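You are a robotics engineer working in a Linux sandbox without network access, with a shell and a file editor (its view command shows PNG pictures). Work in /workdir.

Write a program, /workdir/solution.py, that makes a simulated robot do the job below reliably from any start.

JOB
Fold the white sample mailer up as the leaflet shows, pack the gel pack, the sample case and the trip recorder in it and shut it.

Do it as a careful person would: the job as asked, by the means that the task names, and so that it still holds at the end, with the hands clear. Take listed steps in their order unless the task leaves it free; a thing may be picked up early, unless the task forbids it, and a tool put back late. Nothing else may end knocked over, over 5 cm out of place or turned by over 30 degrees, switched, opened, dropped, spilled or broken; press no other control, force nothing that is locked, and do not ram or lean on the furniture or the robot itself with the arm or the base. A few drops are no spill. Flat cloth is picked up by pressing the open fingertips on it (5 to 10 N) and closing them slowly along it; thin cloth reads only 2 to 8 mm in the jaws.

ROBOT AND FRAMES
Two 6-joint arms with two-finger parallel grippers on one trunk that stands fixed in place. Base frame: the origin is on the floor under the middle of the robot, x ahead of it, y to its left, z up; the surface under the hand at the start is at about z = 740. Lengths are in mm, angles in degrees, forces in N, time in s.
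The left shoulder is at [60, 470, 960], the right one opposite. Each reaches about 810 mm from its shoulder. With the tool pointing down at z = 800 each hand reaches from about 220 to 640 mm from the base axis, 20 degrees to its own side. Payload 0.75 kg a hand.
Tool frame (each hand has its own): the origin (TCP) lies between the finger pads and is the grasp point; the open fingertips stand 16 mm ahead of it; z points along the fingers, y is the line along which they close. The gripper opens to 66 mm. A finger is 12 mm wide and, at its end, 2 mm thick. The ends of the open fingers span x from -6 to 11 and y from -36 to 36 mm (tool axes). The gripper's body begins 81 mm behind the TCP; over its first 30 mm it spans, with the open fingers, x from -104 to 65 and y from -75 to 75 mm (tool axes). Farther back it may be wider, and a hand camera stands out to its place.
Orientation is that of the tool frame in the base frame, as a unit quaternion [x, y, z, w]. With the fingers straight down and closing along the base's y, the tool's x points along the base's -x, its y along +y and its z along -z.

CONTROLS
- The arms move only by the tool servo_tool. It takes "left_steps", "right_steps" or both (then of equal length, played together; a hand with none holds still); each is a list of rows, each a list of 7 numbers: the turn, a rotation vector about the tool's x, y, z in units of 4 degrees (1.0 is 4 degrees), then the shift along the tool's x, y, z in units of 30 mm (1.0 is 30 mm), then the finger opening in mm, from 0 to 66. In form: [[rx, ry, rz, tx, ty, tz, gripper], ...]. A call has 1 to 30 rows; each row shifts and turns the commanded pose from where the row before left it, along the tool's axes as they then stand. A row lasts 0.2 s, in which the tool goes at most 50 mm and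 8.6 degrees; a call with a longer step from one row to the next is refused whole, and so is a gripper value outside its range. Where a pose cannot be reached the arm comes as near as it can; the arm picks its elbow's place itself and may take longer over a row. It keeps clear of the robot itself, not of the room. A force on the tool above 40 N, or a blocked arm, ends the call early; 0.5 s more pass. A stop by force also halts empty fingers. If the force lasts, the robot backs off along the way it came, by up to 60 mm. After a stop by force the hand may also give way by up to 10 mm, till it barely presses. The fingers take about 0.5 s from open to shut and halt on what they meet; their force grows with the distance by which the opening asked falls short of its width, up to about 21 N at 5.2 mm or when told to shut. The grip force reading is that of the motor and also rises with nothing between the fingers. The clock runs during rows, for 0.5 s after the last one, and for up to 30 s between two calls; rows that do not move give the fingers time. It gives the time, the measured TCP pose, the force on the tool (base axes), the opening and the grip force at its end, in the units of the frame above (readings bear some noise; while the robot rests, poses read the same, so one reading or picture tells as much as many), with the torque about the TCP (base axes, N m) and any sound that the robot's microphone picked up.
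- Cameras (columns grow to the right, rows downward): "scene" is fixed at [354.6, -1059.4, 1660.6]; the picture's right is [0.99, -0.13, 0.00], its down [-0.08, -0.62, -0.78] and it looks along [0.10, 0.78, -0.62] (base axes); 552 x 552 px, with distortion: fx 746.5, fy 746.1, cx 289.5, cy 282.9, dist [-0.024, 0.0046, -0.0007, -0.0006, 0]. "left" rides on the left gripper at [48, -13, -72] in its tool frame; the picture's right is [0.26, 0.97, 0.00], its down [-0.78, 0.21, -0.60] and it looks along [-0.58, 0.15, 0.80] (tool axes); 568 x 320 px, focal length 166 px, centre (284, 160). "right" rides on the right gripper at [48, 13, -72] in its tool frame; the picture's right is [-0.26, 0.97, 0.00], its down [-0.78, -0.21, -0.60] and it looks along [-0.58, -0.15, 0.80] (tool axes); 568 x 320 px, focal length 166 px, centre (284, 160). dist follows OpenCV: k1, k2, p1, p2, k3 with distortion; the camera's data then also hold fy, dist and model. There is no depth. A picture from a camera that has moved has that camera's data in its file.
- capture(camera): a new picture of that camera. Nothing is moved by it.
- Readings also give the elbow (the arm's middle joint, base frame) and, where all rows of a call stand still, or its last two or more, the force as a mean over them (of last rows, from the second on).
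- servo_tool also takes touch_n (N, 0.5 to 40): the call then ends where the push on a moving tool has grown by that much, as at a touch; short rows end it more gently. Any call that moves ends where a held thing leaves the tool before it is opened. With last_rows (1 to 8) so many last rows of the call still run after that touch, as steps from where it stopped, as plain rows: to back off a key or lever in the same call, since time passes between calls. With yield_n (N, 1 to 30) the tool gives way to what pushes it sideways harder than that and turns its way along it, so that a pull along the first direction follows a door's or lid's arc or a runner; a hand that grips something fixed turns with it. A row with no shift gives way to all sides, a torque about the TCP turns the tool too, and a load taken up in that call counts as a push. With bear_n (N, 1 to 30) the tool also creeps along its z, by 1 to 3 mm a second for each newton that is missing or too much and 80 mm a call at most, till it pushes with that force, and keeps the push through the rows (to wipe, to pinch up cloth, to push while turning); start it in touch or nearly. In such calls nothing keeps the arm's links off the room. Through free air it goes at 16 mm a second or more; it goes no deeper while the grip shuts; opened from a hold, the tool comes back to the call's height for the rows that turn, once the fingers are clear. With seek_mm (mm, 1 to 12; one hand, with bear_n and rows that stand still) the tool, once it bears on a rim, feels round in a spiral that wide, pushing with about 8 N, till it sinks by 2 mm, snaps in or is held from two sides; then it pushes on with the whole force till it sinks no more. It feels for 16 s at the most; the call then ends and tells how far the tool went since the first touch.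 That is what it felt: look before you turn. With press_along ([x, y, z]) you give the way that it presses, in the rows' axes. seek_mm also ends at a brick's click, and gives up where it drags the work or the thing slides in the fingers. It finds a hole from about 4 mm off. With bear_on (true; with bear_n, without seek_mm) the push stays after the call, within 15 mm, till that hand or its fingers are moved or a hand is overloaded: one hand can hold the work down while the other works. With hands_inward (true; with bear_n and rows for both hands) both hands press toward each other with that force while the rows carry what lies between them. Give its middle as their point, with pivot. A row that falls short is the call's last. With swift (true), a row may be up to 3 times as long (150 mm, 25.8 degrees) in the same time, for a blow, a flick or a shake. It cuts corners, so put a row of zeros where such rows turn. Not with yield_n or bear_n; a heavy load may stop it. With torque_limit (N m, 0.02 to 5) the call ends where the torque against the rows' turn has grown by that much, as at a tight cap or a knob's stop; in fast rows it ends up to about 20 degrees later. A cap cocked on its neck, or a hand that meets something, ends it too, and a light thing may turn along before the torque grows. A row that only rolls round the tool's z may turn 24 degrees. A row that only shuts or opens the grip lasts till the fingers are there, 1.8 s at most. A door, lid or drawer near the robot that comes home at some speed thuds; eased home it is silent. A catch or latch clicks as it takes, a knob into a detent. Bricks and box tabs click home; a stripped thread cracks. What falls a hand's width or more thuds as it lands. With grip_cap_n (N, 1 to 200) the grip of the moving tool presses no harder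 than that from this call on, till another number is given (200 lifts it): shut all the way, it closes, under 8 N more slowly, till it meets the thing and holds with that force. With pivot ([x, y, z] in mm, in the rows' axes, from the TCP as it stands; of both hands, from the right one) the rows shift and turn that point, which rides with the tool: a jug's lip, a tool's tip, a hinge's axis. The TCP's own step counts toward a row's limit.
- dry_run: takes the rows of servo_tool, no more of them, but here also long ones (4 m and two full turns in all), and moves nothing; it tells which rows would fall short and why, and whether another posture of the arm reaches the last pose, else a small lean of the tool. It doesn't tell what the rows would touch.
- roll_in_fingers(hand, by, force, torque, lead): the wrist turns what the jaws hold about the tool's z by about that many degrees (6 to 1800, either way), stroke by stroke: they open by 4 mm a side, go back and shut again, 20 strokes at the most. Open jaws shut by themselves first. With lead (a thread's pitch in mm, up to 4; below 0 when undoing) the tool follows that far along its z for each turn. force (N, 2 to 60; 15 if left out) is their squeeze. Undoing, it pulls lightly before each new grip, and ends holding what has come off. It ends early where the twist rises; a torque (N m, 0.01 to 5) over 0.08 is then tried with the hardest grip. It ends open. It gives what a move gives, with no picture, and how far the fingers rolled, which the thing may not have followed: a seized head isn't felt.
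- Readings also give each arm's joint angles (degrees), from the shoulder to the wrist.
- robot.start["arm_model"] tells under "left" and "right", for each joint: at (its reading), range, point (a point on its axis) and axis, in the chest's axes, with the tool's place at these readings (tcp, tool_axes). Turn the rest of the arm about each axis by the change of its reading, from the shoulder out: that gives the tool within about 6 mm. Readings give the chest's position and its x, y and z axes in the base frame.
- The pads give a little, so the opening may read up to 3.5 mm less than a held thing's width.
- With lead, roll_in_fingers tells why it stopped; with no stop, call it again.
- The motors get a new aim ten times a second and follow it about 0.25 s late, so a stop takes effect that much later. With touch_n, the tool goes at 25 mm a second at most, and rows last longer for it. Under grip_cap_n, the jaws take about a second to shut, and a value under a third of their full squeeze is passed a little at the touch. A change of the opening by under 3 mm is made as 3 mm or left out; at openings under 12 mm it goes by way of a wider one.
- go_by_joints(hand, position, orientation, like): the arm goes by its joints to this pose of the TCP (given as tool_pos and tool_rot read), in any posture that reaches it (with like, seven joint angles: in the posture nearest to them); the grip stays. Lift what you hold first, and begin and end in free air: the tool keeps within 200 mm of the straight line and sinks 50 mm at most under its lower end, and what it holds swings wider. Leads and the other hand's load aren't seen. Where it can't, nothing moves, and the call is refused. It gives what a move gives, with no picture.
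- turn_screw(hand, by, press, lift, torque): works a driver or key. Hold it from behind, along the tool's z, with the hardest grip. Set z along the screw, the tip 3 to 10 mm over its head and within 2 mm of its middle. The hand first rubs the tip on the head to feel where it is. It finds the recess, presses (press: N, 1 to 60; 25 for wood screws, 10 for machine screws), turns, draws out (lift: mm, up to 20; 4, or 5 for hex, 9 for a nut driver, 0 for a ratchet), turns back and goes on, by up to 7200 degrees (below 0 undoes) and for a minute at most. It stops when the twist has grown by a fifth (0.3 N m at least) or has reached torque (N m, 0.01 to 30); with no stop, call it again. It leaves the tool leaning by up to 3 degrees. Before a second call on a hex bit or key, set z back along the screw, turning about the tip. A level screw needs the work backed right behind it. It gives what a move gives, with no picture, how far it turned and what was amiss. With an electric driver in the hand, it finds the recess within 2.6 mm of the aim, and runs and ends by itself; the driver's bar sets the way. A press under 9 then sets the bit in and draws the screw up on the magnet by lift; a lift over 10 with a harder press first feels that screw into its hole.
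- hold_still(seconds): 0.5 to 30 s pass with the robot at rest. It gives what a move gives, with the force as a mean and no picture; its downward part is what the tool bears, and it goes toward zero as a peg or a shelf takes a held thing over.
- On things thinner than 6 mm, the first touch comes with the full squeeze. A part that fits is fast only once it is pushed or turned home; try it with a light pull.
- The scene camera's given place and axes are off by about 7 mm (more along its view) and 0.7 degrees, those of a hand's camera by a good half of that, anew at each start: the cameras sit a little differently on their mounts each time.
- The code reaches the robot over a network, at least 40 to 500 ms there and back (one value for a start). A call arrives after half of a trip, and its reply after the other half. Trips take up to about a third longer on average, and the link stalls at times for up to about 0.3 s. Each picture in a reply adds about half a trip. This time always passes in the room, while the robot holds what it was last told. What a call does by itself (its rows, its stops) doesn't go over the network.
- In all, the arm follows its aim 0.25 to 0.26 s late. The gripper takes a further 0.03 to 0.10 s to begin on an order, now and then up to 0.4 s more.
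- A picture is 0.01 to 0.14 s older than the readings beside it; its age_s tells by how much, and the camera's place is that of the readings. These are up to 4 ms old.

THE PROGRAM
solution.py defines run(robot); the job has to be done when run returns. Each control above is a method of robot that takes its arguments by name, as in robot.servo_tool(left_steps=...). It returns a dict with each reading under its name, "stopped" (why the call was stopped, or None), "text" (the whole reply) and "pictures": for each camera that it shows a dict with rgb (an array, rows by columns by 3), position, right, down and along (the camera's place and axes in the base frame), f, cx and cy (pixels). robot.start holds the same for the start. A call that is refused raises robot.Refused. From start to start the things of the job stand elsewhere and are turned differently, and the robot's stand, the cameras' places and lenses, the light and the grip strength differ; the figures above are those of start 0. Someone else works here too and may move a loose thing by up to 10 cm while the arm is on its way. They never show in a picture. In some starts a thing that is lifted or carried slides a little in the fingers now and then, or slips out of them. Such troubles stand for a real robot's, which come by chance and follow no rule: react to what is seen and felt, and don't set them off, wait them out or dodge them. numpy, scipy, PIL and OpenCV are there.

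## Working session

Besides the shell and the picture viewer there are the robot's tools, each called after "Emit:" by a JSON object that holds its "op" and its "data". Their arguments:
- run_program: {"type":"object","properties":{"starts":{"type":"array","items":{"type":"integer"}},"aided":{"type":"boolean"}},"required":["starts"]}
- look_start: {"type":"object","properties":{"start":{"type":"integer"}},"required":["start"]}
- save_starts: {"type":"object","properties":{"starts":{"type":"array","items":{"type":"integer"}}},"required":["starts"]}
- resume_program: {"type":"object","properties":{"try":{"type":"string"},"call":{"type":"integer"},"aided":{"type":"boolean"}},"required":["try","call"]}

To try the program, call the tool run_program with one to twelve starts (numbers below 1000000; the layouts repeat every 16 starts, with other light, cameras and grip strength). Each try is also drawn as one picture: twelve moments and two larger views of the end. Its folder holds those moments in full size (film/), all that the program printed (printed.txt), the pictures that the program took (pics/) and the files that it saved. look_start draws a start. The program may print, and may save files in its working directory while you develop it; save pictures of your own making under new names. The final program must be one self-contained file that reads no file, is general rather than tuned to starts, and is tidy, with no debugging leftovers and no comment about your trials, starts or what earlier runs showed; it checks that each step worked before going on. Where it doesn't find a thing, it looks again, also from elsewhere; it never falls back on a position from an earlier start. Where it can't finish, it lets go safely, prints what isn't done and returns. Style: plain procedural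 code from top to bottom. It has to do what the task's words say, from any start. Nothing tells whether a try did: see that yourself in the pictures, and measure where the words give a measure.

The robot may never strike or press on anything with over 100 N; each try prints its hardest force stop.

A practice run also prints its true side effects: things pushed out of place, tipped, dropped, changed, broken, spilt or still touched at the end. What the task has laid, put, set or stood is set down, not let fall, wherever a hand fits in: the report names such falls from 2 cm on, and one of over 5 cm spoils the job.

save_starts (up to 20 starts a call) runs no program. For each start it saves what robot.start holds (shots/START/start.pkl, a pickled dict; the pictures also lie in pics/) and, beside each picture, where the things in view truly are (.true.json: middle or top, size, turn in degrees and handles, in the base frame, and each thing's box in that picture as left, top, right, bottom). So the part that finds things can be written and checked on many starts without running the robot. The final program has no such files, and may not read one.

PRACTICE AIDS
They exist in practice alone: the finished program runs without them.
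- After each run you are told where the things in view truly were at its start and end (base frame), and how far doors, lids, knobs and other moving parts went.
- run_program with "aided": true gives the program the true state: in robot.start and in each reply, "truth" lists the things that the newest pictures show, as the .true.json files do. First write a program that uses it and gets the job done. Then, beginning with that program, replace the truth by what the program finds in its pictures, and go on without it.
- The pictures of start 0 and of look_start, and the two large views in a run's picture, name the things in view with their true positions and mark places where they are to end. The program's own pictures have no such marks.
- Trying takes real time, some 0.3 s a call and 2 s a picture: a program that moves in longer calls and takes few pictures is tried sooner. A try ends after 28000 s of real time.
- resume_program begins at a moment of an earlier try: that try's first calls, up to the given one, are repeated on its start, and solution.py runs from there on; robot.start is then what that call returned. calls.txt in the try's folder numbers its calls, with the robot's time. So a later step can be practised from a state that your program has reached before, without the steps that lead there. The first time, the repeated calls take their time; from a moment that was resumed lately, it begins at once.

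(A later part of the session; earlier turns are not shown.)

```bash
cd /workdir; sed -n 1,520p src/c_steps.py
```

```text
# ---------------------------------------------------------------- looking

TIP = np.array([4, 0, 16.0])        # between the fingertips, in the tool's frame
MIDDLE = np.array([0, 44, 0.0])     # of the flat blank


def pointing(hand, target, distance, tilt, swing=0, roll=0):
    """A pose that points at target, leaning away from the hand's own shoulder."""
    way = heading(target - shoulder(hand)) + SIDE[hand] * swing
    along = level(way) * sin(tilt) - EZ * cos(tilt)
    return pose(axes(along, level(way + 90)) @ turn(EZ, SIDE[hand] * roll), target - along * distance)


def viewing(hand, target, distance, tilt=30, swing=0):
    """A pose that points at target: with about that tilt, and as the arm's reach allows."""
    least = np.interp(np.linalg.norm((target - shoulder(hand))[:2]), [480, 700], [0, 30])
    most = np.degrees(np.arcsin(np.clip((target[0] - 250) / distance, 0.1, 0.7)))
    poses = [pointing(hand, target, distance, max(min(tilt, most), least) + more, swing) for more in (0, -10, 10, -20, 20)]
    return next((T for T in poses if posture_for(hand, T) is not None), aim(hand))


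def park(*hands):
    goals = {hand: pointing(hand, np.array([400, SIDE[hand] * 250, TABLE]), 200, 25, -10, -90) for hand in hands}
    goals = {hand: T for hand, T in goals.items() if np.linalg.norm(difference(aim(hand), T)) > 10}
    if goals:
        travel(goals, {hand: 66 for hand in goals})


def unsettle(mm, degrees):
    """Allows for the mailer having shifted by so much."""
    at = AT['mailer']
    S['P'][at, at] += np.square([mm, mm, degrees])


def calibrate():
    """Finds the blank, and learns from pictures of it where the hands truly are."""
    pictures = S['robot'].start['pictures']
    for hand in HANDS:
        find_fingers(view_of(hand, pictures[hand]))
    believe('mailer', [400, 0, 0], SPREAD[AT['mailer']])
    found = locate(view_of('scene', pictures['scene']), (210, 180))
    park(*HANDS)
    if not (found or locate(take('scene'), (210, 180))):
        survey('left')
        park('left')
    for hand in HANDS:
        area = (45, 8)
        for nearer, *stance in ((0, 220, 25, 0, 0), (60, 130, 10, 0, -70), (50, 120, 45, -40, -90), (60, 120, 20, 20, 60)):
            middle = apply(mailer(), MIDDLE)
            T = pointing(hand, middle + nearer * level(heading(shoulder(hand) - middle)), *stance)
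            if posture_for(hand, T) is not None:
                travel({hand: T})
                view = take(hand)
                if locate(view, area, least=0.55) or locate_afresh(view):
                    area = None
        park(hand)


def locate_afresh(view, panels=()):
    """Finds the mailer in a view wherever it may have got to."""
    known = S['P'].copy()
    unsettle(100, 40)
    if locate(view, (110, 32), panels, 0.55) or locate(view, (180, 180), panels, 0.45):
        return True
    S['P'] = known
    return False


def survey(hand, *panels, target=MIDDLE, distance=200, tilt=30):
    """Looks where the mailer lies and how these of its panels stand, from elsewhere if need be."""
    unsettle(3, 1.5)
    for stance in ((distance, tilt, 0), (distance + 40, 35, -25), (distance + 60, 20, 20)):
        travel({hand: viewing(hand, apply(mailer(), target), *stance)}, {hand: 66})
        view = take(hand)
        if locate(view, None, panels, 0.6) or locate_afresh(view, panels):
            return
    if not locate_afresh(take('scene'), panels):
        raise Trouble('the mailer is not to be seen')


# ---------------------------------------------------------------- holding and sliding the mailer

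def pressing(hand, point):
    """The pose in which the shut fingertips touch point, leaning toward their own shoulder."""
    tilt = np.interp(np.linalg.norm((point - shoulder(hand))[:2]), [400, 520, 600, 670, 720], [12, 25, 30, 34, 45])
    R = pointing(hand, point, 0, tilt, -10, -90)[:3, :3]
    return placed(R, point, TIP + 2 * np.sign(-R[2, 1]) * EY)


def press_down(goals, newtons):
    """Brings the shut fingertips over their goals, sets them down and presses."""
    travel({hand: shifted(T, 70 * EZ) for hand, T in goals.items()}, {hand: 0 for hand in goals})
    heights, forces = [52, 34, 18, 8, 4, 1, 0, 0, 0], newtons * np.array([0, 0, 0, 0, 0, 0.1, 0.4, 0.7, 1])
    drive({hand: plan_for(hand, [shifted(T, z * EZ) for z in heights], np.outer(-forces, EZ))
           for hand, T in goals.items()})


def let_up(*hands, by=80):
    """Eases off what the hands press with and lifts them straight up."""
    heights = np.r_[0, 0, 3, np.arange(10, by, 20), by]
    drive({hand: plan_for(hand, [shifted(where(hand), z * EZ) for z in heights],
                          np.outer(np.arange(len(heights)) == 0, S[hand]['force'] / 2)) for hand in hands})


def dragging(hand, track, newtons):
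    """Plans the way of fingertips that press on something and draw it along a track."""
    pull = [newtons / 2 * unit(b - a) for a, b in zip(track, track[1:])] + [np.zeros(3)]
    return plan_for(hand, [pressing(hand, p) for p in [*track[1:], track[-1]]], np.array(pull) - newtons * EZ)


def slide_stroke(shift, swing):
    """With a fingertip of each hand on the flat blank, shifts its middle and turns it about that.

    The fingers slip a little, least of all on the small outer panels, so they press there and go farther.
    """
    B, near = mailer(), np.clip(S['room'] - 375, 266, 320)
    shares = np.linspace(0, 1, int(np.linalg.norm(shift) / 10 + abs(swing) / 3.5) + 3)
    places = [placed(turn(EZ, 1.3 * swing * k) @ B[:3, :3], apply(B, MIDDLE) + 1.1 * shift * k, MIDDLE) for k in shares]
    spots = [(s * x, y, CARD) for s in (1, -1) for x, y in ((112, -80), (113, 0), (112, 78), (104, 160), (45, 219), (50, -126))]

    def awkward(hand, track):
        return np.max(np.maximum(np.linalg.norm((track - shoulder(hand))[:, :2], axis=1), 480)
                      + 4 * np.maximum(near - track[:, 0], 0))

    ways = [np.array([apply(P, spot) for P in places]) for spot in spots]
    tracks = min(({'left': a, 'right': b} for a in ways for b in ways if np.min((a - b)[:, 1]) > 130),
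                 key=lambda pair: sum(awkward(*item) ** 4 for item in pair.items()))
    press_down({hand: pressing(hand, track[0]) for hand, track in tracks.items()}, 6)
    drive({hand: dragging(hand, track, 6) for hand, track in tracks.items()})
    dbg('stroke', shift, round(swing), [apply(inverse(B), t[0])[:2] for t in tracks.values()], [t[[0, -1], :2].ravel() for t in tracks.values()], tbox())  #D
    let_up(*HANDS, by=70)
    moved = placed(turn(EZ, swing) @ B[:3, :3], apply(B, MIDDLE) + shift, MIDDLE)
    believe('mailer', [*moved[:2, 3], heading(moved[:3, 0])], [30, 30, 15])


def way_to(goal):
    """The shift of the mailer's middle and the turn that bring it to goal."""
    return apply(goal, MIDDLE) - apply(mailer(), MIDDLE), wrap(heading(goal[:3, 0]) - heading(mailer()[:3, 0]))


def lay_blank(goal):
    """Slides and turns the flat blank until it lies at goal."""
    for _ in range(12):
        survey('left')
        shift, swing = way_to(goal)
        if np.linalg.norm(shift) < 10 and abs(swing) < 5:
            return
        park(*HANDS)
        shift -= 18 * EX * (abs(swing) > 52 and S['room'] < 680)
        slide_stroke(shift, 0 if np.linalg.norm(shift) > 70 else swing / np.ceil(abs(swing) / 52 + 0.01))
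        park('right')
    raise Trouble('the blank does not slide to where it can be folded')


# ---------------------------------------------------------------- one hand holds, the other works

def hold(hand, spot):
    """Presses the mailer to the table at this spot of it."""
    S['hold'] = 20
    press_down({hand: pressing(hand, apply(mailer(), [*spot, CARD]))}, S['hold'])
    sh(hand, TIP, 'hold')  #D


def hold_and_look(hand, spot, target, *panels):
    """The other hand holds the mailer at spot; this one looks at target, where it is going to work."""
    other = OTHER[hand]
    for _ in range(3):
        park(*HANDS)
        hold(other, spot)
        survey(hand, *panels, target=target, distance=135)
        if np.linalg.norm(where(other, TIP) - apply(mailer(), [*spot, CARD])) < 12:
            return
        let_up(other)
    raise Trouble('the mailer does not keep still')


def wait(seconds):
    S['reply'] = listen(S['robot'].hold_still(seconds=seconds))


def braced(hand, plan, rest=2, lead=1, share=0.8):
    """Plays one hand's plan while the other one bears against it."""
    other = OTHER[hand]
    forces = [-share * force * [1, 1, 0] - S['hold'] * EZ for _, force, _ in plan]
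    return drive({hand: plan, other: [(S[other]['q'], force, S[other]['gap']) for force in forces]}, rest, lead)


def work(hand, poses, forces=(0, 0, 0), gap=None, rest=2):
    return braced(hand, plan_for(hand, poses, forces, gap), rest)


# ---------------------------------------------------------------- folding a lying panel

SPREAD_GAP = 28
CREASE_TORQUE = 260     # N mm


def crease_frame(panel, along=0):
    """A frame on the panel's crease, so far along it: x points out over the flat panel, z up. And the panel's width."""
    _, point, axis, outline = PANELS[panel]
    if panel == 'front wall':
        outline = [p for p in PANELS['inner wall'][3] if abs(p[0]) > 68]
    out = np.array([-axis[1], axis[0], 0.0])
    origin = np.array([*point, CARD / 2]) + along * np.abs([*axis, 0])
    width = max((np.array([*p, 0]) - origin) @ out for p in outline)
    return mailer() @ pose(np.column_stack([out, np.cross(EZ, out), EZ]), origin), width


def folding(hand, C, u, z, lean, gap=SPREAD_GAP):
    """The pose in which the lower fingertip's inner edge lies u out from the crease and z over it."""
    R = C[:3, :3] @ axes([-cos(lean), 0, -sin(lean)], SIDE[hand] * np.array([sin(lean), 0, -cos(lean)]))
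    return placed(R, apply(C, [u, 0, z]), lower_tip(R, gap))


def lower_tip(R, gap=SPREAD_GAP):
    return TIP - np.sign(R[2, 1]) * gap / 2 * EY


def touch_edge(hand, C, width, under, push, lean):
    """Sets the fingertip on the table and swings it, by the waist alone, against the panel's edge."""
    out, T = C[:3, 0], folding(hand, C, width - under, -1.5, lean)
    q = plan_for(hand, line(aim(hand), T))[-1][0]
    sweep = forward(hand, q)[1][:3, 0]
    sweep, waist = sweep / (sweep @ -out), np.eye(6)[0] / (sweep @ -out)
    landing = true_pose(hand, q - waist * (under + 3.5))
    way = line(aim(hand), shifted(landing, 16 * EZ)) + [shifted(landing, z * EZ) for z in (9, 4, 1, 0, 0, 0)]
    work(hand, way, np.outer([0] * (len(way) - 1) + [-2], EZ), SPREAD_GAP)
    u, _, z = apply(inverse(C), where(hand, lower_tip(T)))
    q, short = joints_for(hand, shifted(landing, max(z + 1.5, 0) * EZ), S[hand]['q']), u - width + under
    plan = [(q + waist * short * a, 6 * b * unit(sweep) - EZ, SPREAD_GAP) for a, b in ((0.5, 0), (1, 0.3), (1, 1))]
    plan += [(q + waist * short, -out * push * b - 0.3 * push * EZ, SPREAD_GAP) for b in (0.6, 0.8, 1)]
    braced(hand, plan, rest=0, lead=0)
    sh(hand, lower_tip(T), 'push', C)  #D


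def break_crease(hand, C, width, angle):
    """Swings the panel's edge up by friction, so that a finger fits under it afterward. Returns whether it held."""
    out, lift = C[:3, 0], CREASE_TORQUE / width
    push = max(1.5 * lift + 1, 7)
    touch_edge(hand, C, width, 1, push, 74)
    up, on = EZ * cos(angle / 2) - out * sin(angle / 2), lower_tip(aim(hand))
    start, force = where(hand, on), lift * up - push * (out * cos(angle / 2) + EZ * sin(angle / 2))
    rise = short = width * sin(angle)
    for _ in range(4):
        shares = np.linspace(0, 1, int(short / width * 15) + 2)
        work(hand, [shifted(aim(hand), short * k * up) for k in shares],
             [S[hand]['force'] + min(2 * k, 1) * (force - S[hand]['force']) for k in shares], rest=0)
        sh(hand, on, 'lift', C)  #D
        short = rise - (where(hand, on) - start) @ up
        held = S['reply'][hand + '_grip_force'] > 1.2
        if short < 0.08 * width or not held:
            break
    T = where(hand)
    work(hand, [shifted(T, d * out - z * up) for d, z in ((0, 0), (0, 4), (5, 4), (10, 4), (16, 4))],
         np.outer([0.6, 0.2, 0, 0, 0], force))
    return held


def fold_over(hand, C, width, start, end):
    """Gets the fingertip under the panel's edge and carries the panel over its crease."""
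    out = C[:3, 0]
    angles = np.r_[2, 6, np.linspace(11, end, int(end / 7.5))]
    radii = width - np.interp(angles + start, [0, 40], [4, 9])
    torques = CREASE_TORQUE * np.clip((angles + 20 - start) / 32, 0, 1) * np.interp(angles, [end - 40, end], [0.75, 0.5])
    poses = [folding(hand, C, r * cos(a) + 1.5 * sin(a), r * sin(a) - 1.5 * cos(a), 50) for a, r in zip(angles, radii)]
    forces = np.array([torque / r * (EZ * cos(a) - out * sin(a))
                       - np.interp(a + 3 * start, [10, 50], [160 / width, 0]) * (out * cos(a) + EZ * sin(a))
                       for a, r, torque in zip(angles, radii, torques)])
    if start < 15:
        touch_edge(hand, C, width, 4, 7, 50)
    else:
        work(hand, line(aim(hand), folding(hand, C, width + 8, 4, 50), 12))
    for part in (slice(0, 7), slice(7, None)):
        work(hand, poses[part], forces[part], rest=0)
        sh(hand, lower_tip(poses[0]), 'arc%d' % angles[part][-1], C)  #D
    force = forces[-1]
    for _ in range(5):
        u, _, z = apply(inverse(C), where(hand, lower_tip(poses[0])))
        short = np.radians(wrap(end - heading([u, z]))) * radii[-1] - 2.8
        if short < 0.7 or np.linalg.norm(force) > 20:
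            break
        force = force + min(short, 4) * unit(force)
        work(hand, poses[-1:], force, rest=0)
        sh(hand, lower_tip(poses[0]), 'more%.1f' % short, C)  #D
    wait(6)
    sh(hand, lower_tip(poses[0]), 'held', C)  #D
    low = level(end / 2 - 8)[:2]
    back = [T for T, a in zip(poses, angles) if a > end / 2 - 8][::-2]
    spots = low * (width - 9), low * (width + 2), low * (width + 15), low * (width + 15) + 20
    back += [folding(hand, C, *spot, 50) for spot in spots]
    work(hand, poses[-1:] + back, np.outer(np.arange(len(back) + 1) == 0, force / 2))
    sh(hand, tag='off')  #D


def fold_panel(hand, panel, along, spot, end, rest, least):
    """Bends a lying panel as far as end, so that it springs back to about rest and no less than least.

    The other hand holds the mailer at spot, and still does so afterward.
    """
    crease = apply(inverse(mailer()) @ crease_frame(panel, along)[0], [0, 0, 0])
    ears = [name for name in CREASES if PANELS[name][0] == panel and name.endswith('ear')]
    hold_and_look(hand, spot, crease, *([panel] if angle_of(panel) > 5 else []))
    loose = False
    for _ in range(8):
        (C, width), start = crease_frame(panel, along), angle_of(panel)
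        if start > least:
            break
        travel({hand: folding(hand, C, width + 10, 70, 74)}, {hand: SPREAD_GAP})
        if start < 10 and not loose:
            loose = break_crease(hand, C, width, 25 if width < 60 else 38)
            believe(panel, 10, 20)
        else:
            fold_over(hand, C, width, start, end)
            believe(panel, rest, 30)
            for ear in ears:
                believe(ear, -18, 12)
            loose, end = False, end + 3 * (start > least - 20)
        if rest > 70:
            survey(hand, panel, *ears, target=crease, distance=135)
        else:
            survey(hand, panel, target=crease + 45 * unit(crease), distance=150, tilt=5)
    if angle_of(panel) <= least:
        raise Trouble(f'the {panel} does not stay folded')


# ---------------------------------------------------------------- folding an ear

def strain(hand, poses):
    """How far the wrist rolls from its middle on the way through the poses."""
    q, worst = posture_for(hand, poses[0]), 0
    for T in poses:
        q = None if q is None else joints_for(hand, T, q)
        worst = max(worst, 999 if q is None else abs(q[5]))
    return worst


def twist_ear(hand, ear, end):
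    """Takes the ear of a standing side from above and turns it round to the inside."""
    side, (_, y), _, outline = PANELS[ear]
    T = mailer() @ panel_poses(S['x'])[side]
    s, e = np.sign(PANELS[side][1][0]), np.sign(y)
    hinge, ahead, inward, up = apply(T, [s * (91.5 + 23), y, CARD / 2]), e * T[:3, 1], T[:3, 2], s * T[:3, 0]
    radius, start = max(abs(p[1] - y) for p in outline) - 11, angle_of(ear)

    def sweep(angles, sign):
        ways = [ahead * cos(a) + inward * sin(a) for a in angles]
        return [placed(axes(-up, sign * np.cross(up, way)), hinge + radius * way, TIP) for way in ways]

    there, back = np.linspace(start, end, int((end - start) / 7.5) + 2), np.linspace(end, 82, 9)
    sign = min((1, -1), key=lambda sign: strain(hand, sweep(there[::2], sign)))
    there, back = sweep(there, sign), sweep(back, sign)
    travel({hand: shifted(there[0], 50 * up)}, {hand: 28})
    work(hand, line(aim(hand), there[0], 12))
    work(hand, there[:1], gap=0)
    sh(hand, TIP, 'gripped %.1f' % S['reply'][hand + '_finger_gap'])  #D
    work(hand, there[1:])
    wait(6)
    sh(hand, TIP, 'ear')  #D
    work(hand, back)
    work(hand, [shifted(back[-1], z * up) for z in (0, 0, 0, 10, 30, 50)], gap=20)
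    sh(hand, TIP, 'off')  #D


def fold_ear(hand, ear, spot):
    side, (_, y), _, _ = PANELS[ear]
    target, end = [PANELS[side][1][0], y, 0], 146
    hold_and_look(hand, spot, target, ear)
    for _ in range(3):
        twist_ear(hand, ear, end)
        believe(ear, 82, 30)
        survey(hand, ear, target=target, distance=135)
        if angle_of(ear) > 68:
            return let_up(OTHER[hand])
        end += 8 * (angle_of(ear) > 40)
    raise Trouble(f'the {ear} does not stay folded')


# ---------------------------------------------------------------- moving the half-folded mailer

def carry_by_side(hand, side, goal):
    """Takes a standing side from above, and sets the mailer down at goal."""
    s, T = np.sign(PANELS[side][1][0]), panel_poses(S['x'])[side]
    up, B, (shift, swing) = s * T[:3, 0], mailer(), way_to(goal)
    shares = np.linspace(0, 1, int(max(abs(swing) / 5, np.linalg.norm(shift) / 12, 2)) + 1)
    places = [placed(turn(EZ, swing * k) @ B[:3, :3], apply(B, MIDDLE) + shift * k, MIDDLE) for k in shares]
    grips = [placed(axes(-up, sign * T[:3, 2]), apply(T, [s * (91.5 + 15), 10, CARD / 2]), TIP) for sign in (1, -1)]
    grip = min(grips, key=lambda G: strain(hand, [P @ G for P in places]))
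    travel({hand: shifted(B @ grip, 55 * B[:3, :3] @ up)}, {hand: 28})
    move(hand, B @ grip, step=12)
    follow(hand, [B @ grip], gap=0)
    sh(hand, TIP, 'grip')  #D
    follow(hand, [shifted(P @ grip, 2 * EZ) for P in places] + [goal @ grip])
    sh(hand, TIP, 'carried')  #D
    moved = where(hand) @ inverse(grip)
    follow(hand, [shifted(goal @ grip, z * goal[:3, :3] @ up) for z in (0, 0, 0, 10, 30, 55, 80)], gap=24)
    believe('mailer', [*moved[:2, 3], heading(moved[:3, 0])], [6, 6, 4])


def bring_to(goal):
    """Carries the mailer by its left side until it lies at goal."""
    park('right')
    for _ in range(4):
        survey('left')
        shift, swing = way_to(goal)
        if np.linalg.norm(shift) < 11 and abs(swing) < 4:
            return
        carry_by_side('left', 'left side', goal)
    raise Trouble('the mailer does not get to where it can be folded')


# ---------------------------------------------------------------- rolling the front wall

FRONT = ('front wall', 'wall top', 'inner wall')


def between(keys, step):
    """Rows that lead through the keys in even steps."""
    keys = np.array(keys, float)
    marks = np.r_[0, np.cumsum(np.maximum(np.abs(np.diff(keys, axis=0)).sum(1) / step, 1))]
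    return np.array([np.interp(np.linspace(0, marks[-1], int(marks[-1]) + 1), marks, column) for column in keys.T]).T


def on_inner_wall(front, top, inner):
    """A spot on the inner wall's outside, near its edge: so far out from the front wall's crease and so far over it."""
    angle = front + top + inner
    return (43 * level(front) + 7 * level(front + top) + 27.4 * level(angle) + 2.5 * level(angle - 90))[:2]


def rolling(hand, C, spot, lean, gap):
    """The pose in which the far finger's tip is at spot, out from a crease and over it."""
    R = folding(hand, C, 0, 0, lean)[:3, :3]
    return placed(R, apply(C, [spot[0], 0, spot[1]]), TIP - np.sign(R[:, 1] @ C[:3, 0]) * (gap / 2 + 1) * EY)


def curl_front(hand, C):
    """Raises the front wall against the sides and lays the inner wall over the ears."""
    poses, forces, gaps = [], [], []
    for front, top, inner in between([[25, 1, 1], [88, 7, 3], [90, 14, 12], [90, 88, 10]], 7):
        angle, push = front + top + inner, np.interp(front + top, [40, 95, 104], [0, 3.3, 8])
        gaps.append(np.interp(angle, [55, 100, 165, 188], [0, 56, 56, 44]))
        poses.append(rolling(hand, C, on_inner_wall(front, top, inner), 54, gaps[-1]))
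        forces.append(push * (cos(angle) * EZ - sin(angle) * C[:3, 0]))
    travel({hand: shifted(poses[0], 35 * C[:3, 0] + 50 * EZ)}, {hand: 0})
    work(hand, line(aim(hand), shifted(poses[0], 30 * C[:3, 0] + 10 * EZ)))
    work(hand, line(aim(hand), poses[0], 8))
    for i in range(0, len(poses), 4):
        work(hand, poses[i:i + 4], forces[i:i + 4], gaps[i:i + 4], rest=0)
        sh(hand, TIP, 'curl')  #D
        if where(hand)[2, 3] > aim(hand)[2, 3] + 8:
            raise Trouble('the front wall does not curl over')


def turn_inner_wall_down(hand, C):
    """The far finger turns the inner wall down while the near one backs the front wall."""
    poses, forces, gaps = [], [], []
    for front, top, inner, lean in between([[90, 88, 10, 54], [90, 90, 10, 98], [90, 90, 52, 98]], 7):
        spot = on_inner_wall(front, top, inner)
        gaps.append(np.interp(lean, [60, 90], [44, np.interp(inner, [28, 45], [7, 2.5]) - spot[0]]))
        poses.append(rolling(hand, C, spot, lean, gaps[-1]))
        forces.append(3 * cos(front + top + inner) * EZ)
    for i in range(0, len(poses), 7):
        follow(hand, poses[i:i + 7], forces[i:i + 7], gaps[i:i + 7])
        sh(hand, TIP, 'tuck %.1f' % S['reply'][hand + '_finger_gap'])  #D


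def squeeze_inner_wall(hand, C):
    """Pinches the inner wall against the front wall. Returns whether the two came together."""
    for _ in range(4):
        follow(hand, [rolling(hand, C, (-24, z), 98, 25) for z in (20, 18, 16)], -8 * EZ, 25)
        sh(hand, TIP, 'press %.1f' % S['reply'][hand + '_finger_gap'])  #D
        follow(hand, [rolling(hand, C, (-24, 11), 98, 25)] * 2)
        follow(hand, [rolling(hand, C, (1 - gap, 11), 98, gap) for gap in (22, 19, 16, 12, 12)], gap=[20, 15, 8, 0, 0])
        sh(hand, TIP, 'pinch %.1f' % S['reply'][hand + '_finger_gap'])  #D
        if S['reply'][hand + '_finger_gap'] < 12:
            break
        follow(hand, [rolling(hand, C, (-24, 22), 98, 25)] * 3, gap=25)
    for lean, down in ((94, 0), (90, 0), (95, 8), (100, 8)):
        follow(hand, line(aim(hand), rolling(hand, C, (-9, 13), lean, 10), 5, 2), -down * EZ)
        sh(hand, TIP, 'rock%d %.1f' % (lean, S['reply'][hand + '_finger_gap']))  #D
    together = S['reply'][hand + '_finger_gap'] < 12
    for gap in (9, 12, 15, 20, 30):
        follow(hand, [aim(hand)] * 3, -0.7 * max(20 - gap, 0) * EZ, gap)
    follow(hand, [shifted(aim(hand), z * EZ) for z in (10, 30, 50, 70)])
    sh(hand, TIP, 'off')  #D
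    return together


def press_tabs_home(hand):
    """Presses on the rolled wall until both tabs have clicked into their slots."""
    for along in (0, 45, -45):
        T = rolling(hand, crease_frame('front wall', along)[0], (-7, 45), 90, 0)
        press_down({hand: T}, 10)
        follow(hand, [T] * 4, np.outer([-15, -20, -25, -25], EZ))
        sh(hand, TIP, 'tabs')  #D
        let_up(hand)
        if S['clicks'] >= 2:
            return


def roll_front(hand):
    other = OTHER[hand]
    fold_panel(hand, 'front wall', 0, (0, 30), 86, 42, 30)
    mark('front')  #D
    C = crease_frame('front wall')[0]
    curl_front(hand, C)
    out_of_box = ((0, 0), (0, 0), (5, 0), (20, 10), (40, 25), (60, 50), (70, 80))
    follow(other, [shifted(where(other), z * EZ - d * C[:3, 0]) for z, d in out_of_box])
    hold(other, (0, 120))
    turn_inner_wall_down(hand, C)
    mark('down')  #D
    squeeze_inner_wall(hand, C)
    for panel in FRONT:
        believe(panel, 88, 4)
    for panel in CREASES:
        if panel.endswith(('side', 'front ear')):
            believe(panel, 88, 2)
    survey(hand, 'front wall', target=[0, -57, 0], distance=150)
    if angle_of('front wall') < 72:
```

```bash
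cd /workdir; sed -n 520,1016p src/c_steps.py
```

```text
    if angle_of('front wall') < 72:
        raise Trouble('the front wall does not stay rolled')
    press_tabs_home(hand)
    if S['clicks'] < 2:
        raise Trouble('the tabs do not click home')
    for panel in FRONT:
        believe(panel, 89.5, 0.1)
    let_up(other)


# ---------------------------------------------------------------- the back wall and the lid

def poking(hand, C, spot, lean):
    """The pose in which the shut fingertips are at spot, out from a crease and over it."""
    return placed(folding(hand, C, 0, 0, lean)[:3, :3], apply(C, [spot[0], 0, spot[1]]), TIP)


def on_lid(back, lid, along):
    """A spot on the lid's outside: so far out from the back wall's crease and so far over it."""
    return (43 * level(back) + along * level(back + lid) + 2.5 * level(back + lid - 90))[:2]


def pinch_front_wall(hand):
    T, S['hold'] = poking(hand, crease_frame('front wall')[0], (-3.5, 24), 90), 4
    travel({hand: shifted(T, 60 * EZ)}, {hand: 34})
    follow(hand, line(aim(hand), T, 15))
    follow(hand, [T] * 3, gap=0)
    sh(hand, TIP, 'pinch %.1f' % S['reply'][hand + '_finger_gap'])  #D


def let_go(hand, gap=30):
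    follow(hand, [where(hand)] * 4, gap=gap)
    follow(hand, [shifted(aim(hand), -d * aim(hand)[:3, 2]) for d in (10, 30, 50, 70)])


def set_straight(hand, target, distance):
    """Looks at the mailer, and slides it back by its front wall if it has strayed."""
    for _ in range(4):
        survey(hand, target=target, distance=distance)
        if np.linalg.norm(mailer()[:3, 3] - CROSSWISE[:3, 3]) < 18 and abs(way_to(CROSSWISE)[1]) < 7:
            return
        pinch_front_wall(hand)
        grip = inverse(mailer()) @ aim(hand)
        move(hand, CROSSWISE @ grip, step=10)
        moved = where(hand) @ inverse(grip)
        let_go(hand)
        believe('mailer', [*moved[:2, 3], heading(moved[:3, 0])], [6, 6, 4])
    raise Trouble('the mailer does not get to where it can be shut')


def lift_lid(hand, end=50):
    """Takes the lid by its near wing and lifts it off the table."""
    T, C = mailer() @ panel_poses(S['x'])['left wing'], crease_frame('back wall')[0]
    along, spot = T[:3, 0] * cos(35) - T[:3, 1] * sin(35), apply(T, [-87 - 16, 150, CARD / 2])
    grips = [placed(axes(along, sign * T[:3, 2]), spot, TIP) for sign in (1, -1)]

    def raised(grip, a):
        return twist(np.r_[0, 0, 0, -a * C[:3, 1]], C[:3, 3]) @ grip

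    grip = min(grips, key=lambda G: strain(hand, [raised(G, a) for a in range(0, end, 8)]))
    travel({hand: shifted(grip, -55 * grip[:3, 2])}, {hand: 26})
    move(hand, grip, step=12)
    follow(hand, [grip], gap=0)
    sh(hand, TIP, 'grip')  #D
    angles = np.linspace(0, end, 10)
    work(hand, [raised(grip, a) for a in angles], [2.5 * (EZ * cos(a) - C[:3, 0] * sin(a)) for a in angles], rest=12)
    sh(hand, TIP, 'raised')  #D
    work(hand, [raised(grip, a) for a in np.linspace(end, end / 2, 5)])
    T = aim(hand)
    follow(hand, [shifted(T, -d * T[:3, 2]) for d in (0, 0, 0, 10, 30, 55)], gap=24)
    sh(hand, TIP, 'off')  #D


def get_behind_lid(hand, back, lid, along, lean, gap):
    C = crease_frame('back wall')[0]
    T = rolling(hand, C, on_lid(back, lid, along), lean, gap)
    behind = shifted(T, 60 * C[:3, 0])
    travel({hand: shifted(behind, 30 * EZ)}, {hand: gap})
    follow(hand, line(aim(hand), behind) + line(behind, T, 10))
    sh(hand, TIP, 'behind')  #D


def push_lid(hand, keys, newtons):
    """Leads the far fingertip along on the lid. Keys: back wall, lid, the spot's place, lean, gap."""
    C, rows = crease_frame('back wall')[0], between(keys, 7)
    forces = [f * (cos(back + lid) * EZ - sin(back + lid) * C[:3, 0])
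              for (back, lid), f in zip(rows[:, :2], np.linspace(*newtons, len(rows)))]
    work(hand, [rolling(hand, C, on_lid(*row[:3]), *row[3:]) for row in rows], forces, rows[:, 4], rest=0)
    sh(hand, TIP, 'lid %d %d' % tuple(rows[-1, :2]))  #D


def raise_back(hand):
    """Stands the back wall and the lid up, while the other hand grips the front wall."""
    other = OTHER[hand]
    park(hand)
    set_straight(other, [0, -57, 0], 150)
    pinch_front_wall(other)
    for _ in range(3):
        survey(hand, target=[0, 120, 0], distance=200)
        if angle_of('back wall') + angle_of('lid') < 12:
            lift_lid(hand)
        get_behind_lid(hand, 7, 0, 97, 48, 0)
        push_lid(hand, [[7, 0, 97, 48, 0], [50, 6, 90, 45, 0], [90, 10, 90, 45, 0]], (0, 2.5))
        wait(6)
        push_lid(hand, [[90, 10, 90, 45, 0], [45, 0, 92, 45, 0]], (0, 0))
        follow(hand, [shifted(aim(hand), y * mailer()[:3, 1] + z * EZ) for y, z in ((15, 0), (35, 5), (55, 25), (65, 55), (65, 90))])
        believe('back wall', 47, 30)
        believe('lid', 5, 5)
        survey(hand, 'back wall', target=[0, 80, 0], distance=230, tilt=10)
        if angle_of('back wall') > 33:
            park(hand)
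            return let_go(other)
    raise Trouble('the back wall does not come up')


HORN_GAP = 15


def lower_lid(hand, other, gap=62):
    """One open hand tips the lid over while a fingertip of the other one holds the front wall down."""
    Y, back, lid, S['hold'] = mailer()[:3, 1], angle_of('back wall'), angle_of('lid'), 20
    T = rolling(other, crease_frame('front wall')[0], (-5.5, 45.5), 38, HORN_GAP)
    travel({other: shifted(T, 50 * EZ - 20 * Y)}, {other: HORN_GAP})
    follow(other, [shifted(T, z * EZ) for z in (35, 20, 10, 5, 2, 0, 0, 0)], np.outer([0, 0, 0, 0, 2, 8, 14, 20], -EZ))
    sh(other, TIP, 'claw')  #D
    keys = [[back - 4, lid - 5, 53, 42, gap], [88, max(lid, 10), 53, 42, gap], [90, max(lid, 30), 53, 42, gap],
            [90, 52, 53, 45, gap]]
    get_behind_lid(hand, *keys[0])
    for i, newtons in enumerate(((1, 2.5), (2.5, 4), (4, 4))):
        push_lid(hand, keys[i:i + 2], newtons)
    way = [shifted(where(other), z * EZ - d * Y) for z, d in ((0, 0), (0, 0), (3, 2), (5, 12), (8, 25), (12, 40))]
    drive({hand: [(S[hand]['q'], -5 * EZ, gap)], other: plan_for(other, way, np.outer([-8, 0, 0, 0, 0, 0], EZ))})
    sh(hand, TIP, 'alone')  #D


def tuck_flap(hand, other):
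    """A finger of the other hand bends the flap in and hooks over the front wall, so that it guides it like a shoehorn."""
    Y, front, back = mailer()[:3, 1], crease_frame('front wall')[0], crease_frame('back wall')[0]

    def lowering(start, end, newtons):
        rows = np.linspace(start, end, 5)
        poses = [rolling(hand, back, on_lid(a, b, 53), lean, gap) for a, b, lean, gap in rows]
        return plan_for(hand, poses, -newtons * EZ, end[3])

    def horn(u, z):
        return rolling(other, front, (u, z), 60, HORN_GAP)

    drive({hand: lowering((90, 52, 45, 62), (90, 66, 54, 62), 5), other: plan_for(other, line(aim(other), horn(30, 49), 10))})
    sh(other, TIP, 'ready')  #D
    S['hold'] = 5
    for places, z, push, down, share in (((24, 18, 12), 49, 1, 0, 0.5), ((8, 4), 50, 3, 0, 0.5), ((0, -3), 50, 4, 0, 0.5),
                                         ((-6, -9, -12, -12), 48.5, 9, 0, 1), ((-13, -13, -14), 41, 7, 5, 1)):
        braced(other, plan_for(other, [horn(u, z) for u in places], push * Y - down * EZ), rest=0, share=share)
        sh(other, TIP, 'horn %.1f' % S['reply'][other + '_finger_gap'])  #D
    hooked, half, low = [(S[other]['q'], -4 * EZ, HORN_GAP)], (85, 75, 54, 66), (85, 83, 54, 66)
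    drive({hand: lowering((90, 66, 54, 62), half, 7), other: hooked}, rest=0)
    sh(hand, TIP, 'press')  #D
    for newtons in (7, 10, 13, 17, 21):
        drive({hand: lowering(half if newtons == 7 else low, low, newtons), other: hooked}, rest=0)
        sh(hand, TIP, 'press%d' % newtons)  #D
        sh(other, TIP, 'press')  #D
        if where(hand)[2, 3] < aim(hand)[2, 3] - 5:
            break
    way = [shifted(where(other), z * EZ - d * Y) for z, d in ((0, 0), (4, 1), (8, 3), (12, 6), (15, 12), (18, 25), (22, 40))]
    drive({hand: lowering(low, low, min(newtons, 13)), other: plan_for(other, way)})
    sh(hand, TIP, 'captured')  #D
    drive({hand: lowering(low, (90, 91, 60, 62), 8)})
    sh(hand, TIP, 'shut')  #D
    wait(5)
    let_up(hand)
    let_up(other)


def shows_contents(view):
    """Whether the colour of the sample case or of the trip recorder shows about the mailer."""
    for name in ('sample case', 'trip recorder'):
        for loop in patches(view, name, THINGS[name]['shades'][1]):
            place = apply(inverse(mailer()), under_pixel(view, loop.mean(0), 22)[0])
            if cv2.contourArea(loop) > 150 and np.abs(place[:2]).max() < 150:
                return True
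    return False


def shut(hand):
    other, target = OTHER[hand], [0, -20, 0]
    for _ in range(4):
        park(hand)
        set_straight(other, target, 180)
        lower_lid(hand, other)
        tuck_flap(hand, other)
        park(*HANDS)
        travel({other: viewing(other, apply(mailer(), target), 180)})
        sprung = shows_contents(take(other))
        for panel, angle in zip(('back wall', 'lid', 'flap'), (50, 41, 55) if sprung else (87.5, 95, 84)):
            believe(panel, angle, 5 if sprung else 2)
        unsettle(20, 5)
        survey(other, target=target, distance=180)
        if not sprung and not shows_contents(take(other)):
            return park(other)
    raise Trouble('the lid does not stay shut')


# ---------------------------------------------------------------- moving the things

def hand_for(point):
    return 'left' if point[1] > 0 else 'right'


def look_at(target, distance=200, tilt=25, swing=0):
    hand = hand_for(target)
    park(OTHER[hand])
    travel({hand: viewing(hand, target, distance, tilt, swing)}, {hand: 66})
    return take(hand)


def find_thing(name):
    """Looks for a thing where it was last seen, then all over the table. Returns its pose."""
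    places = [(400, 300), (570, 300), (330, 400), (430, 60)]
    looks = [(np.array([x, SIDE[hand] * y, TABLE]), 250) for x, y in places for hand in HANDS]
    if S['things'][name] is not None:
        last = S['things'][name][:3, 3]
        looks = [(last, 190), (last, 220, 40, -30)] + sorted(looks, key=lambda look: np.linalg.norm(look[0] - last))
    for look in looks:
        place = spot_thing(look_at(*look), name)
        if place is not None:
            S['things'][name] = place
            return place
    raise Trouble(f'the {name} is not to be seen')


def reaches(hand, T):
    """Whether the hand comes to T and over it, with some room to spare."""
    away = 8 * level(heading(T[:3, 3] - shoulder(hand)))
    return strain(hand, [shifted(T, 60 * EZ + away), shifted(T, away)]) < 160


def clears_leaflet(T):
    """Whether the hand's body keeps short of the leaning leaflet, as the thing that it grips at T does."""
    x, _, z = apply(T, [(-122, 24, -104), (-122, -24, -104), (67, 0, -62), (0, 80, -72), (0, -80, -72)]).T
    return np.max(x - 0.45 * (z - TABLE)) < max(S['room'] - 5, T[0, 3] + 45)


def choose_grip(hand, name, place, goal, suits):
    """A grip across the thing's width, in its own frame, and the goal pose that goes with it; or None."""
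    height = THINGS[name]['size'][2]
    for tilt in (0, 10, -10, 18, -18):
        for flip in (0, 180):
            grip = placed(turn(EZ, flip) @ turn(EY, tilt) @ axes(-EZ, EY), [0, 0, max(height - 13, 7)], TIP)
            for end in (goal, goal @ pose(turn(EZ, 180), 0)):
                if suits(end @ grip) and clears_leaflet(place @ grip) and all(reaches(hand, T @ grip) for T in (place, end)):
                    return grip, end
    return None


def draw_nearer(hand, name, place):
    """Presses on the near end of a thing that lies too far off, and draws it toward the shoulder."""
    length, _, height = THINGS[name]['size']
    ends = apply(place, [[s * (length / 2 - 11), 0, height] for s in (1, -1)])
    start = min(ends, key=lambda p: np.linalg.norm(p - shoulder(hand)))
    track = start + np.outer(np.linspace(0, 80, 9), level(heading(shoulder(hand) - start)))
    press_down({hand: pressing(hand, start)}, 4)
    sh(hand, TIP, 'on thing', np.eye(4))  #D
    drive({hand: dragging(hand, track, 4)})
    sh(hand, TIP, 'drawn', np.eye(4))  #D
    let_up(hand)
    S['things'][name] = shifted(place, track[-1] - start)


def holds(hand, name):
    return S[hand]['gap'] == 0 and abs(S['reply'][hand + '_finger_gap'] + 1.5 - THINGS[name]['size'][1]) < 5


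def pick(hand, name, T):
    """Checks from above that the thing still lies at the grip T, then takes it. Returns whether it is held."""
    place = S['things'][name]
    travel({hand: shifted(T, 60 * EZ)}, {hand: 66})
    seen = spot_thing(take(hand), name)
    if seen is None:
        return False
    S['things'][name] = seen = seen @ pose(turn(EZ, 180 * (seen[:3, 0] @ place[:3, 0] < 0)), 0)
    shift, swing = np.linalg.norm(difference(place, seen).reshape(2, 3), axis=1)
    T = seen @ inverse(place) @ T
    if shift > 20 or swing > 20 or posture_for(hand, T) is None:
        return False
    follow(hand, line(aim(hand), shifted(T, 35 * EZ), 14) + line(shifted(T, 35 * EZ), T, 12))
    sh(hand, TIP, 'down', seen)  #D
    follow(hand, [T] * 2, gap=0)
    sh(hand, TIP, 'picked %.1f' % S['reply'][hand + '_finger_gap'], seen)  #D
    S[hand]['taken'] = name, T
    if holds(hand, name):
        follow(hand, [shifted(T, z * EZ) for z in (5, 15, 30)])
    if not holds(hand, name):
        let_go(hand, 66)
    return holds(hand, name)


def grip_as_seen(hand, name, grip):
    """The grip as it is now, after whatever the thing has slid in the fingers."""
    view = take(hand)
    tool = true_pose(hand, view['q'])
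    place, corners = tool @ inverse(grip), corners_of(name)
    outline = project(view, apply(inverse(camera_pose(view)) @ place, corners))
    found = [(place, 0.6)]
    for saturation in THINGS[name]['shades']:
        loops = [loop for loop in patches(view, name, saturation)
                 if np.all((loop.mean(0) > outline.min(0)) & (loop.mean(0) < outline.max(0)))]
        found += [fit_thing(view, name, np.vstack(loops), place, [0, 2, 4])] if loops else []
    seen = max(found, key=lambda result: result[1])[0]
    dbg('in hand', difference(place, seen), [round(float(q), 2) for _, q in found], TRUE.get(name, {}).get('tilt'))  #D
    return inverse(shifted(seen, (place - seen)[2, 3] * EZ)) @ tool


def put(hand, name, T):
    """Sets the held thing down at the grip T and lets go of it."""
    follow(hand, line(aim(hand), shifted(T, 8 * EZ), 14) + [shifted(T, z * EZ) for z in (4, 1, 0)])
    follow(hand, [T], -2 * EZ)
    sh(hand, TIP, 'put')  #D
    follow(hand, [T] * 3, gap=THINGS[name]['size'][1] + 5)
    follow(hand, [shifted(T, -d * T[:3, 2]) for d in (5, 15, 30, 50, 70)])


def set_aside(name):
    """Lays the thing near its hand's shoulder, clear of the room that the folding takes."""
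    for _ in range(8):
        place = find_thing(name)
        hand, others = hand_for(place[:3, 3]), [T for n, T in S['things'].items() if n != name and T is not None]
        spots = [np.array([x, SIDE[hand] * 445, TABLE]) for x in (380, 480, 575)]
        spots = [p for p in spots if all(np.linalg.norm(p - T[:3, 3]) > 90 for T in others)] or spots
        goal = pose(turn(EZ, 90), min(spots, key=lambda p: np.linalg.norm(p - place[:3, 3])))
        if np.linalg.norm(goal[:3, 3] - place[:3, 3]) < 30:
            return
        choice = choose_grip(hand, name, place, goal, lambda T: True)
        if choice is None:
            draw_nearer(hand, name, place)
        elif pick(hand, name, place @ choice[0]):
            grip, goal = choice
            move(hand, shifted(aim(hand), 10 * EZ))
            travel({hand: shifted(goal @ grip, 40 * EZ)})
            if holds(hand, name):
                put(hand, name, goal @ grip_as_seen(hand, name, grip))
                S['things'][name] = goal
    raise Trouble(f'the {name} does not get out of the way')


def clear_table():
    view = take('scene')
    S['room'] = leaflet_foot(view) or leaflet_foot(look_at(np.array([600, 0, TABLE]))) or S['room']
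    dbg('room', S['room'])  #D
    for name in THINGS:
        S['things'][name] = spot_thing(view, name)
    for name in THINGS:
        if S['things'][name] is None:
            find_thing(name)
    for name in sorted(THINGS, key=lambda name: -abs(S['things'][name][1, 3])):
        set_aside(name)
    park(*HANDS)


def clears_lid(T):
    """Whether the hand's body, at this pose in the mailer, keeps clear of the open lid."""
    camera_behind, lean = T[:3, 0] @ mailer()[:3, 1] > 0, -T[:3, 2] @ mailer()[:3, 1]
    return -0.35 < lean < (0.2 if camera_behind else -0.1)


def lies_inside(name, place):
    X, Y, _ = apply(inverse(mailer()) @ place, corners_of(name)).T
    return np.abs(X).max() < 90 and Y.min() > -52 and Y.max() < 58


def pack(name):
    length = THINGS[name]['size'][0]
    for _ in range(6):
        place = find_thing(name)
        if lies_inside(name, place):
            return
        hand = hand_for(place[:3, 3])
        survey(hand, target=[0, 0, 0], distance=250, tilt=15)
        goal = mailer() @ pose(turn(EZ, 90), [THINGS[name]['place'], 45 - length / 2, CARD])
        choice = choose_grip(hand, name, place, goal, clears_lid)
        if choice is None:
            draw_nearer(hand, name, place)
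        elif pick(hand, name, place @ choice[0]):
            grip, goal = choice
            T = goal @ grip
            over = shifted(T, 58 * EZ)
            if hand == 'left':
                way = level(heading(T[:3, 3] - shoulder(hand)))
                over = pose(turn(np.cross(way, EZ), 12) @ T[:3, :3], T[:3, 3] + 185 * EZ)
            move(hand, shifted(aim(hand), (over[2, 3] - aim(hand)[2, 3]) * EZ), step=30)
            travel({hand: over})
            move(hand, shifted(T, 55 * EZ), step=25)
            if holds(hand, name):
                put(hand, name, goal @ grip_as_seen(hand, name, grip))
                S['things'][name] = goal
            seen = spot_thing(take(hand), name)
            move(hand, over, step=30)
            if seen is not None and lies_inside(name, seen):
                return
    raise Trouble(f'the {name} does not get into the mailer')


# ---------------------------------------------------------------- the job

CROSSWISE = pose(np.eye(3), [420, -45, TABLE])      # the front wall for the right hand, the lid for the left


def lengthwise(farthest):
    """The lid away from the robot and short of the leaflet: a side and a wing for each hand."""
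    return pose(turn(EZ, -90), [min(max(S['room'] - 252, 368), farthest), 0, TABLE])


def free_hands():
    """Sets down what a hand carries where it took it, lets go of the mailer and parks."""
    for hand in HANDS:
        S[hand]['q'], S[hand]['force'] = read_joints(hand), np.zeros(3)
        if S[hand]['taken'] and holds(hand, S[hand]['taken'][0]):
            name, T = S[hand]['taken']
            move(hand, shifted(aim(hand), 50 * EZ))
            travel({hand: shifted(T, 60 * EZ)})
            put(hand, name, T)
        elif where(hand, TIP)[2] < TABLE + 120:
            let_go(hand, min(S['reply'][hand + '_finger_gap'] + 12, 66))
    park(*HANDS)


def attempt(step, *arguments):
    """Does a step of the job. Where that goes wrong, frees the hands and begins it again."""
    for tries_left in (2, 1, 0):
        try:
            return step(*arguments)
        except (Trouble, S['robot'].Refused) as trouble:
            print(f'Trouble: {trouble}.')
            dbg('TROUBLE', trouble)  #D
            free_hands()
            if not tries_left:
                raise


def fold_sides():
    attempt(lay_blank, lengthwise(400))
    mark('laid')  #D
    for hand in HANDS:
        attempt(fold_panel, hand, hand + ' side', 0, (35 * SIDE[hand], 0), 150, 86, 81)
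        let_up(OTHER[hand])


def fold_ears():
    for ear, x, y in ((' front ear', 65, 140), (' back ear', 72, -80)):
        for hand in HANDS:
            attempt(fold_ear, hand, hand + ear, (x * SIDE[hand], y))


def fold_wings_and_flap():
    attempt(bring_to, lengthwise(360))
    for hand in HANDS:
        attempt(fold_panel, hand, hand + ' wing', 160, (28 * SIDE[hand], 155), 149, 92, 87)
        let_up(OTHER[hand])
    mark('wings')  #D
    attempt(bring_to, CROSSWISE)
    attempt(fold_panel, 'left', 'flap', 10, (-10, 125), 95, 55, 42)
    let_up('right')


def fold_front():
    for panel in FRONT[1:]:
        believe(panel, 1, 2)
    attempt(roll_front, 'right')


def run(robot):
    begin(robot)
    undone = ['fold the mailer', *(f'pack the {name}' for name in THINGS), 'shut the mailer']
    try:
        attempt(calibrate)
        mark('cal')  #D
        attempt(clear_table)
        mark('clear')  #D
        fold_sides()
        mark('sides')  #D
        fold_ears()
        mark('ears')  #D
        fold_wings_and_flap()
        mark('flap')  #D
        fold_front()
        mark('rolled')  #D
        attempt(raise_back, 'left')
        mark('open')  #D
        undone.pop(0)
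        for name in THINGS:
            attempt(pack, name)
            mark(name.split()[0])  #D
            undone.pop(0)
        attempt(shut, 'left')
        mark('shut')  #D
        print('The mailer is folded, packed and shut.')
    except (Trouble, robot.Refused) as trouble:
        print(f'Given up because {trouble}. Not done: {", ".join(undone)}.')
```

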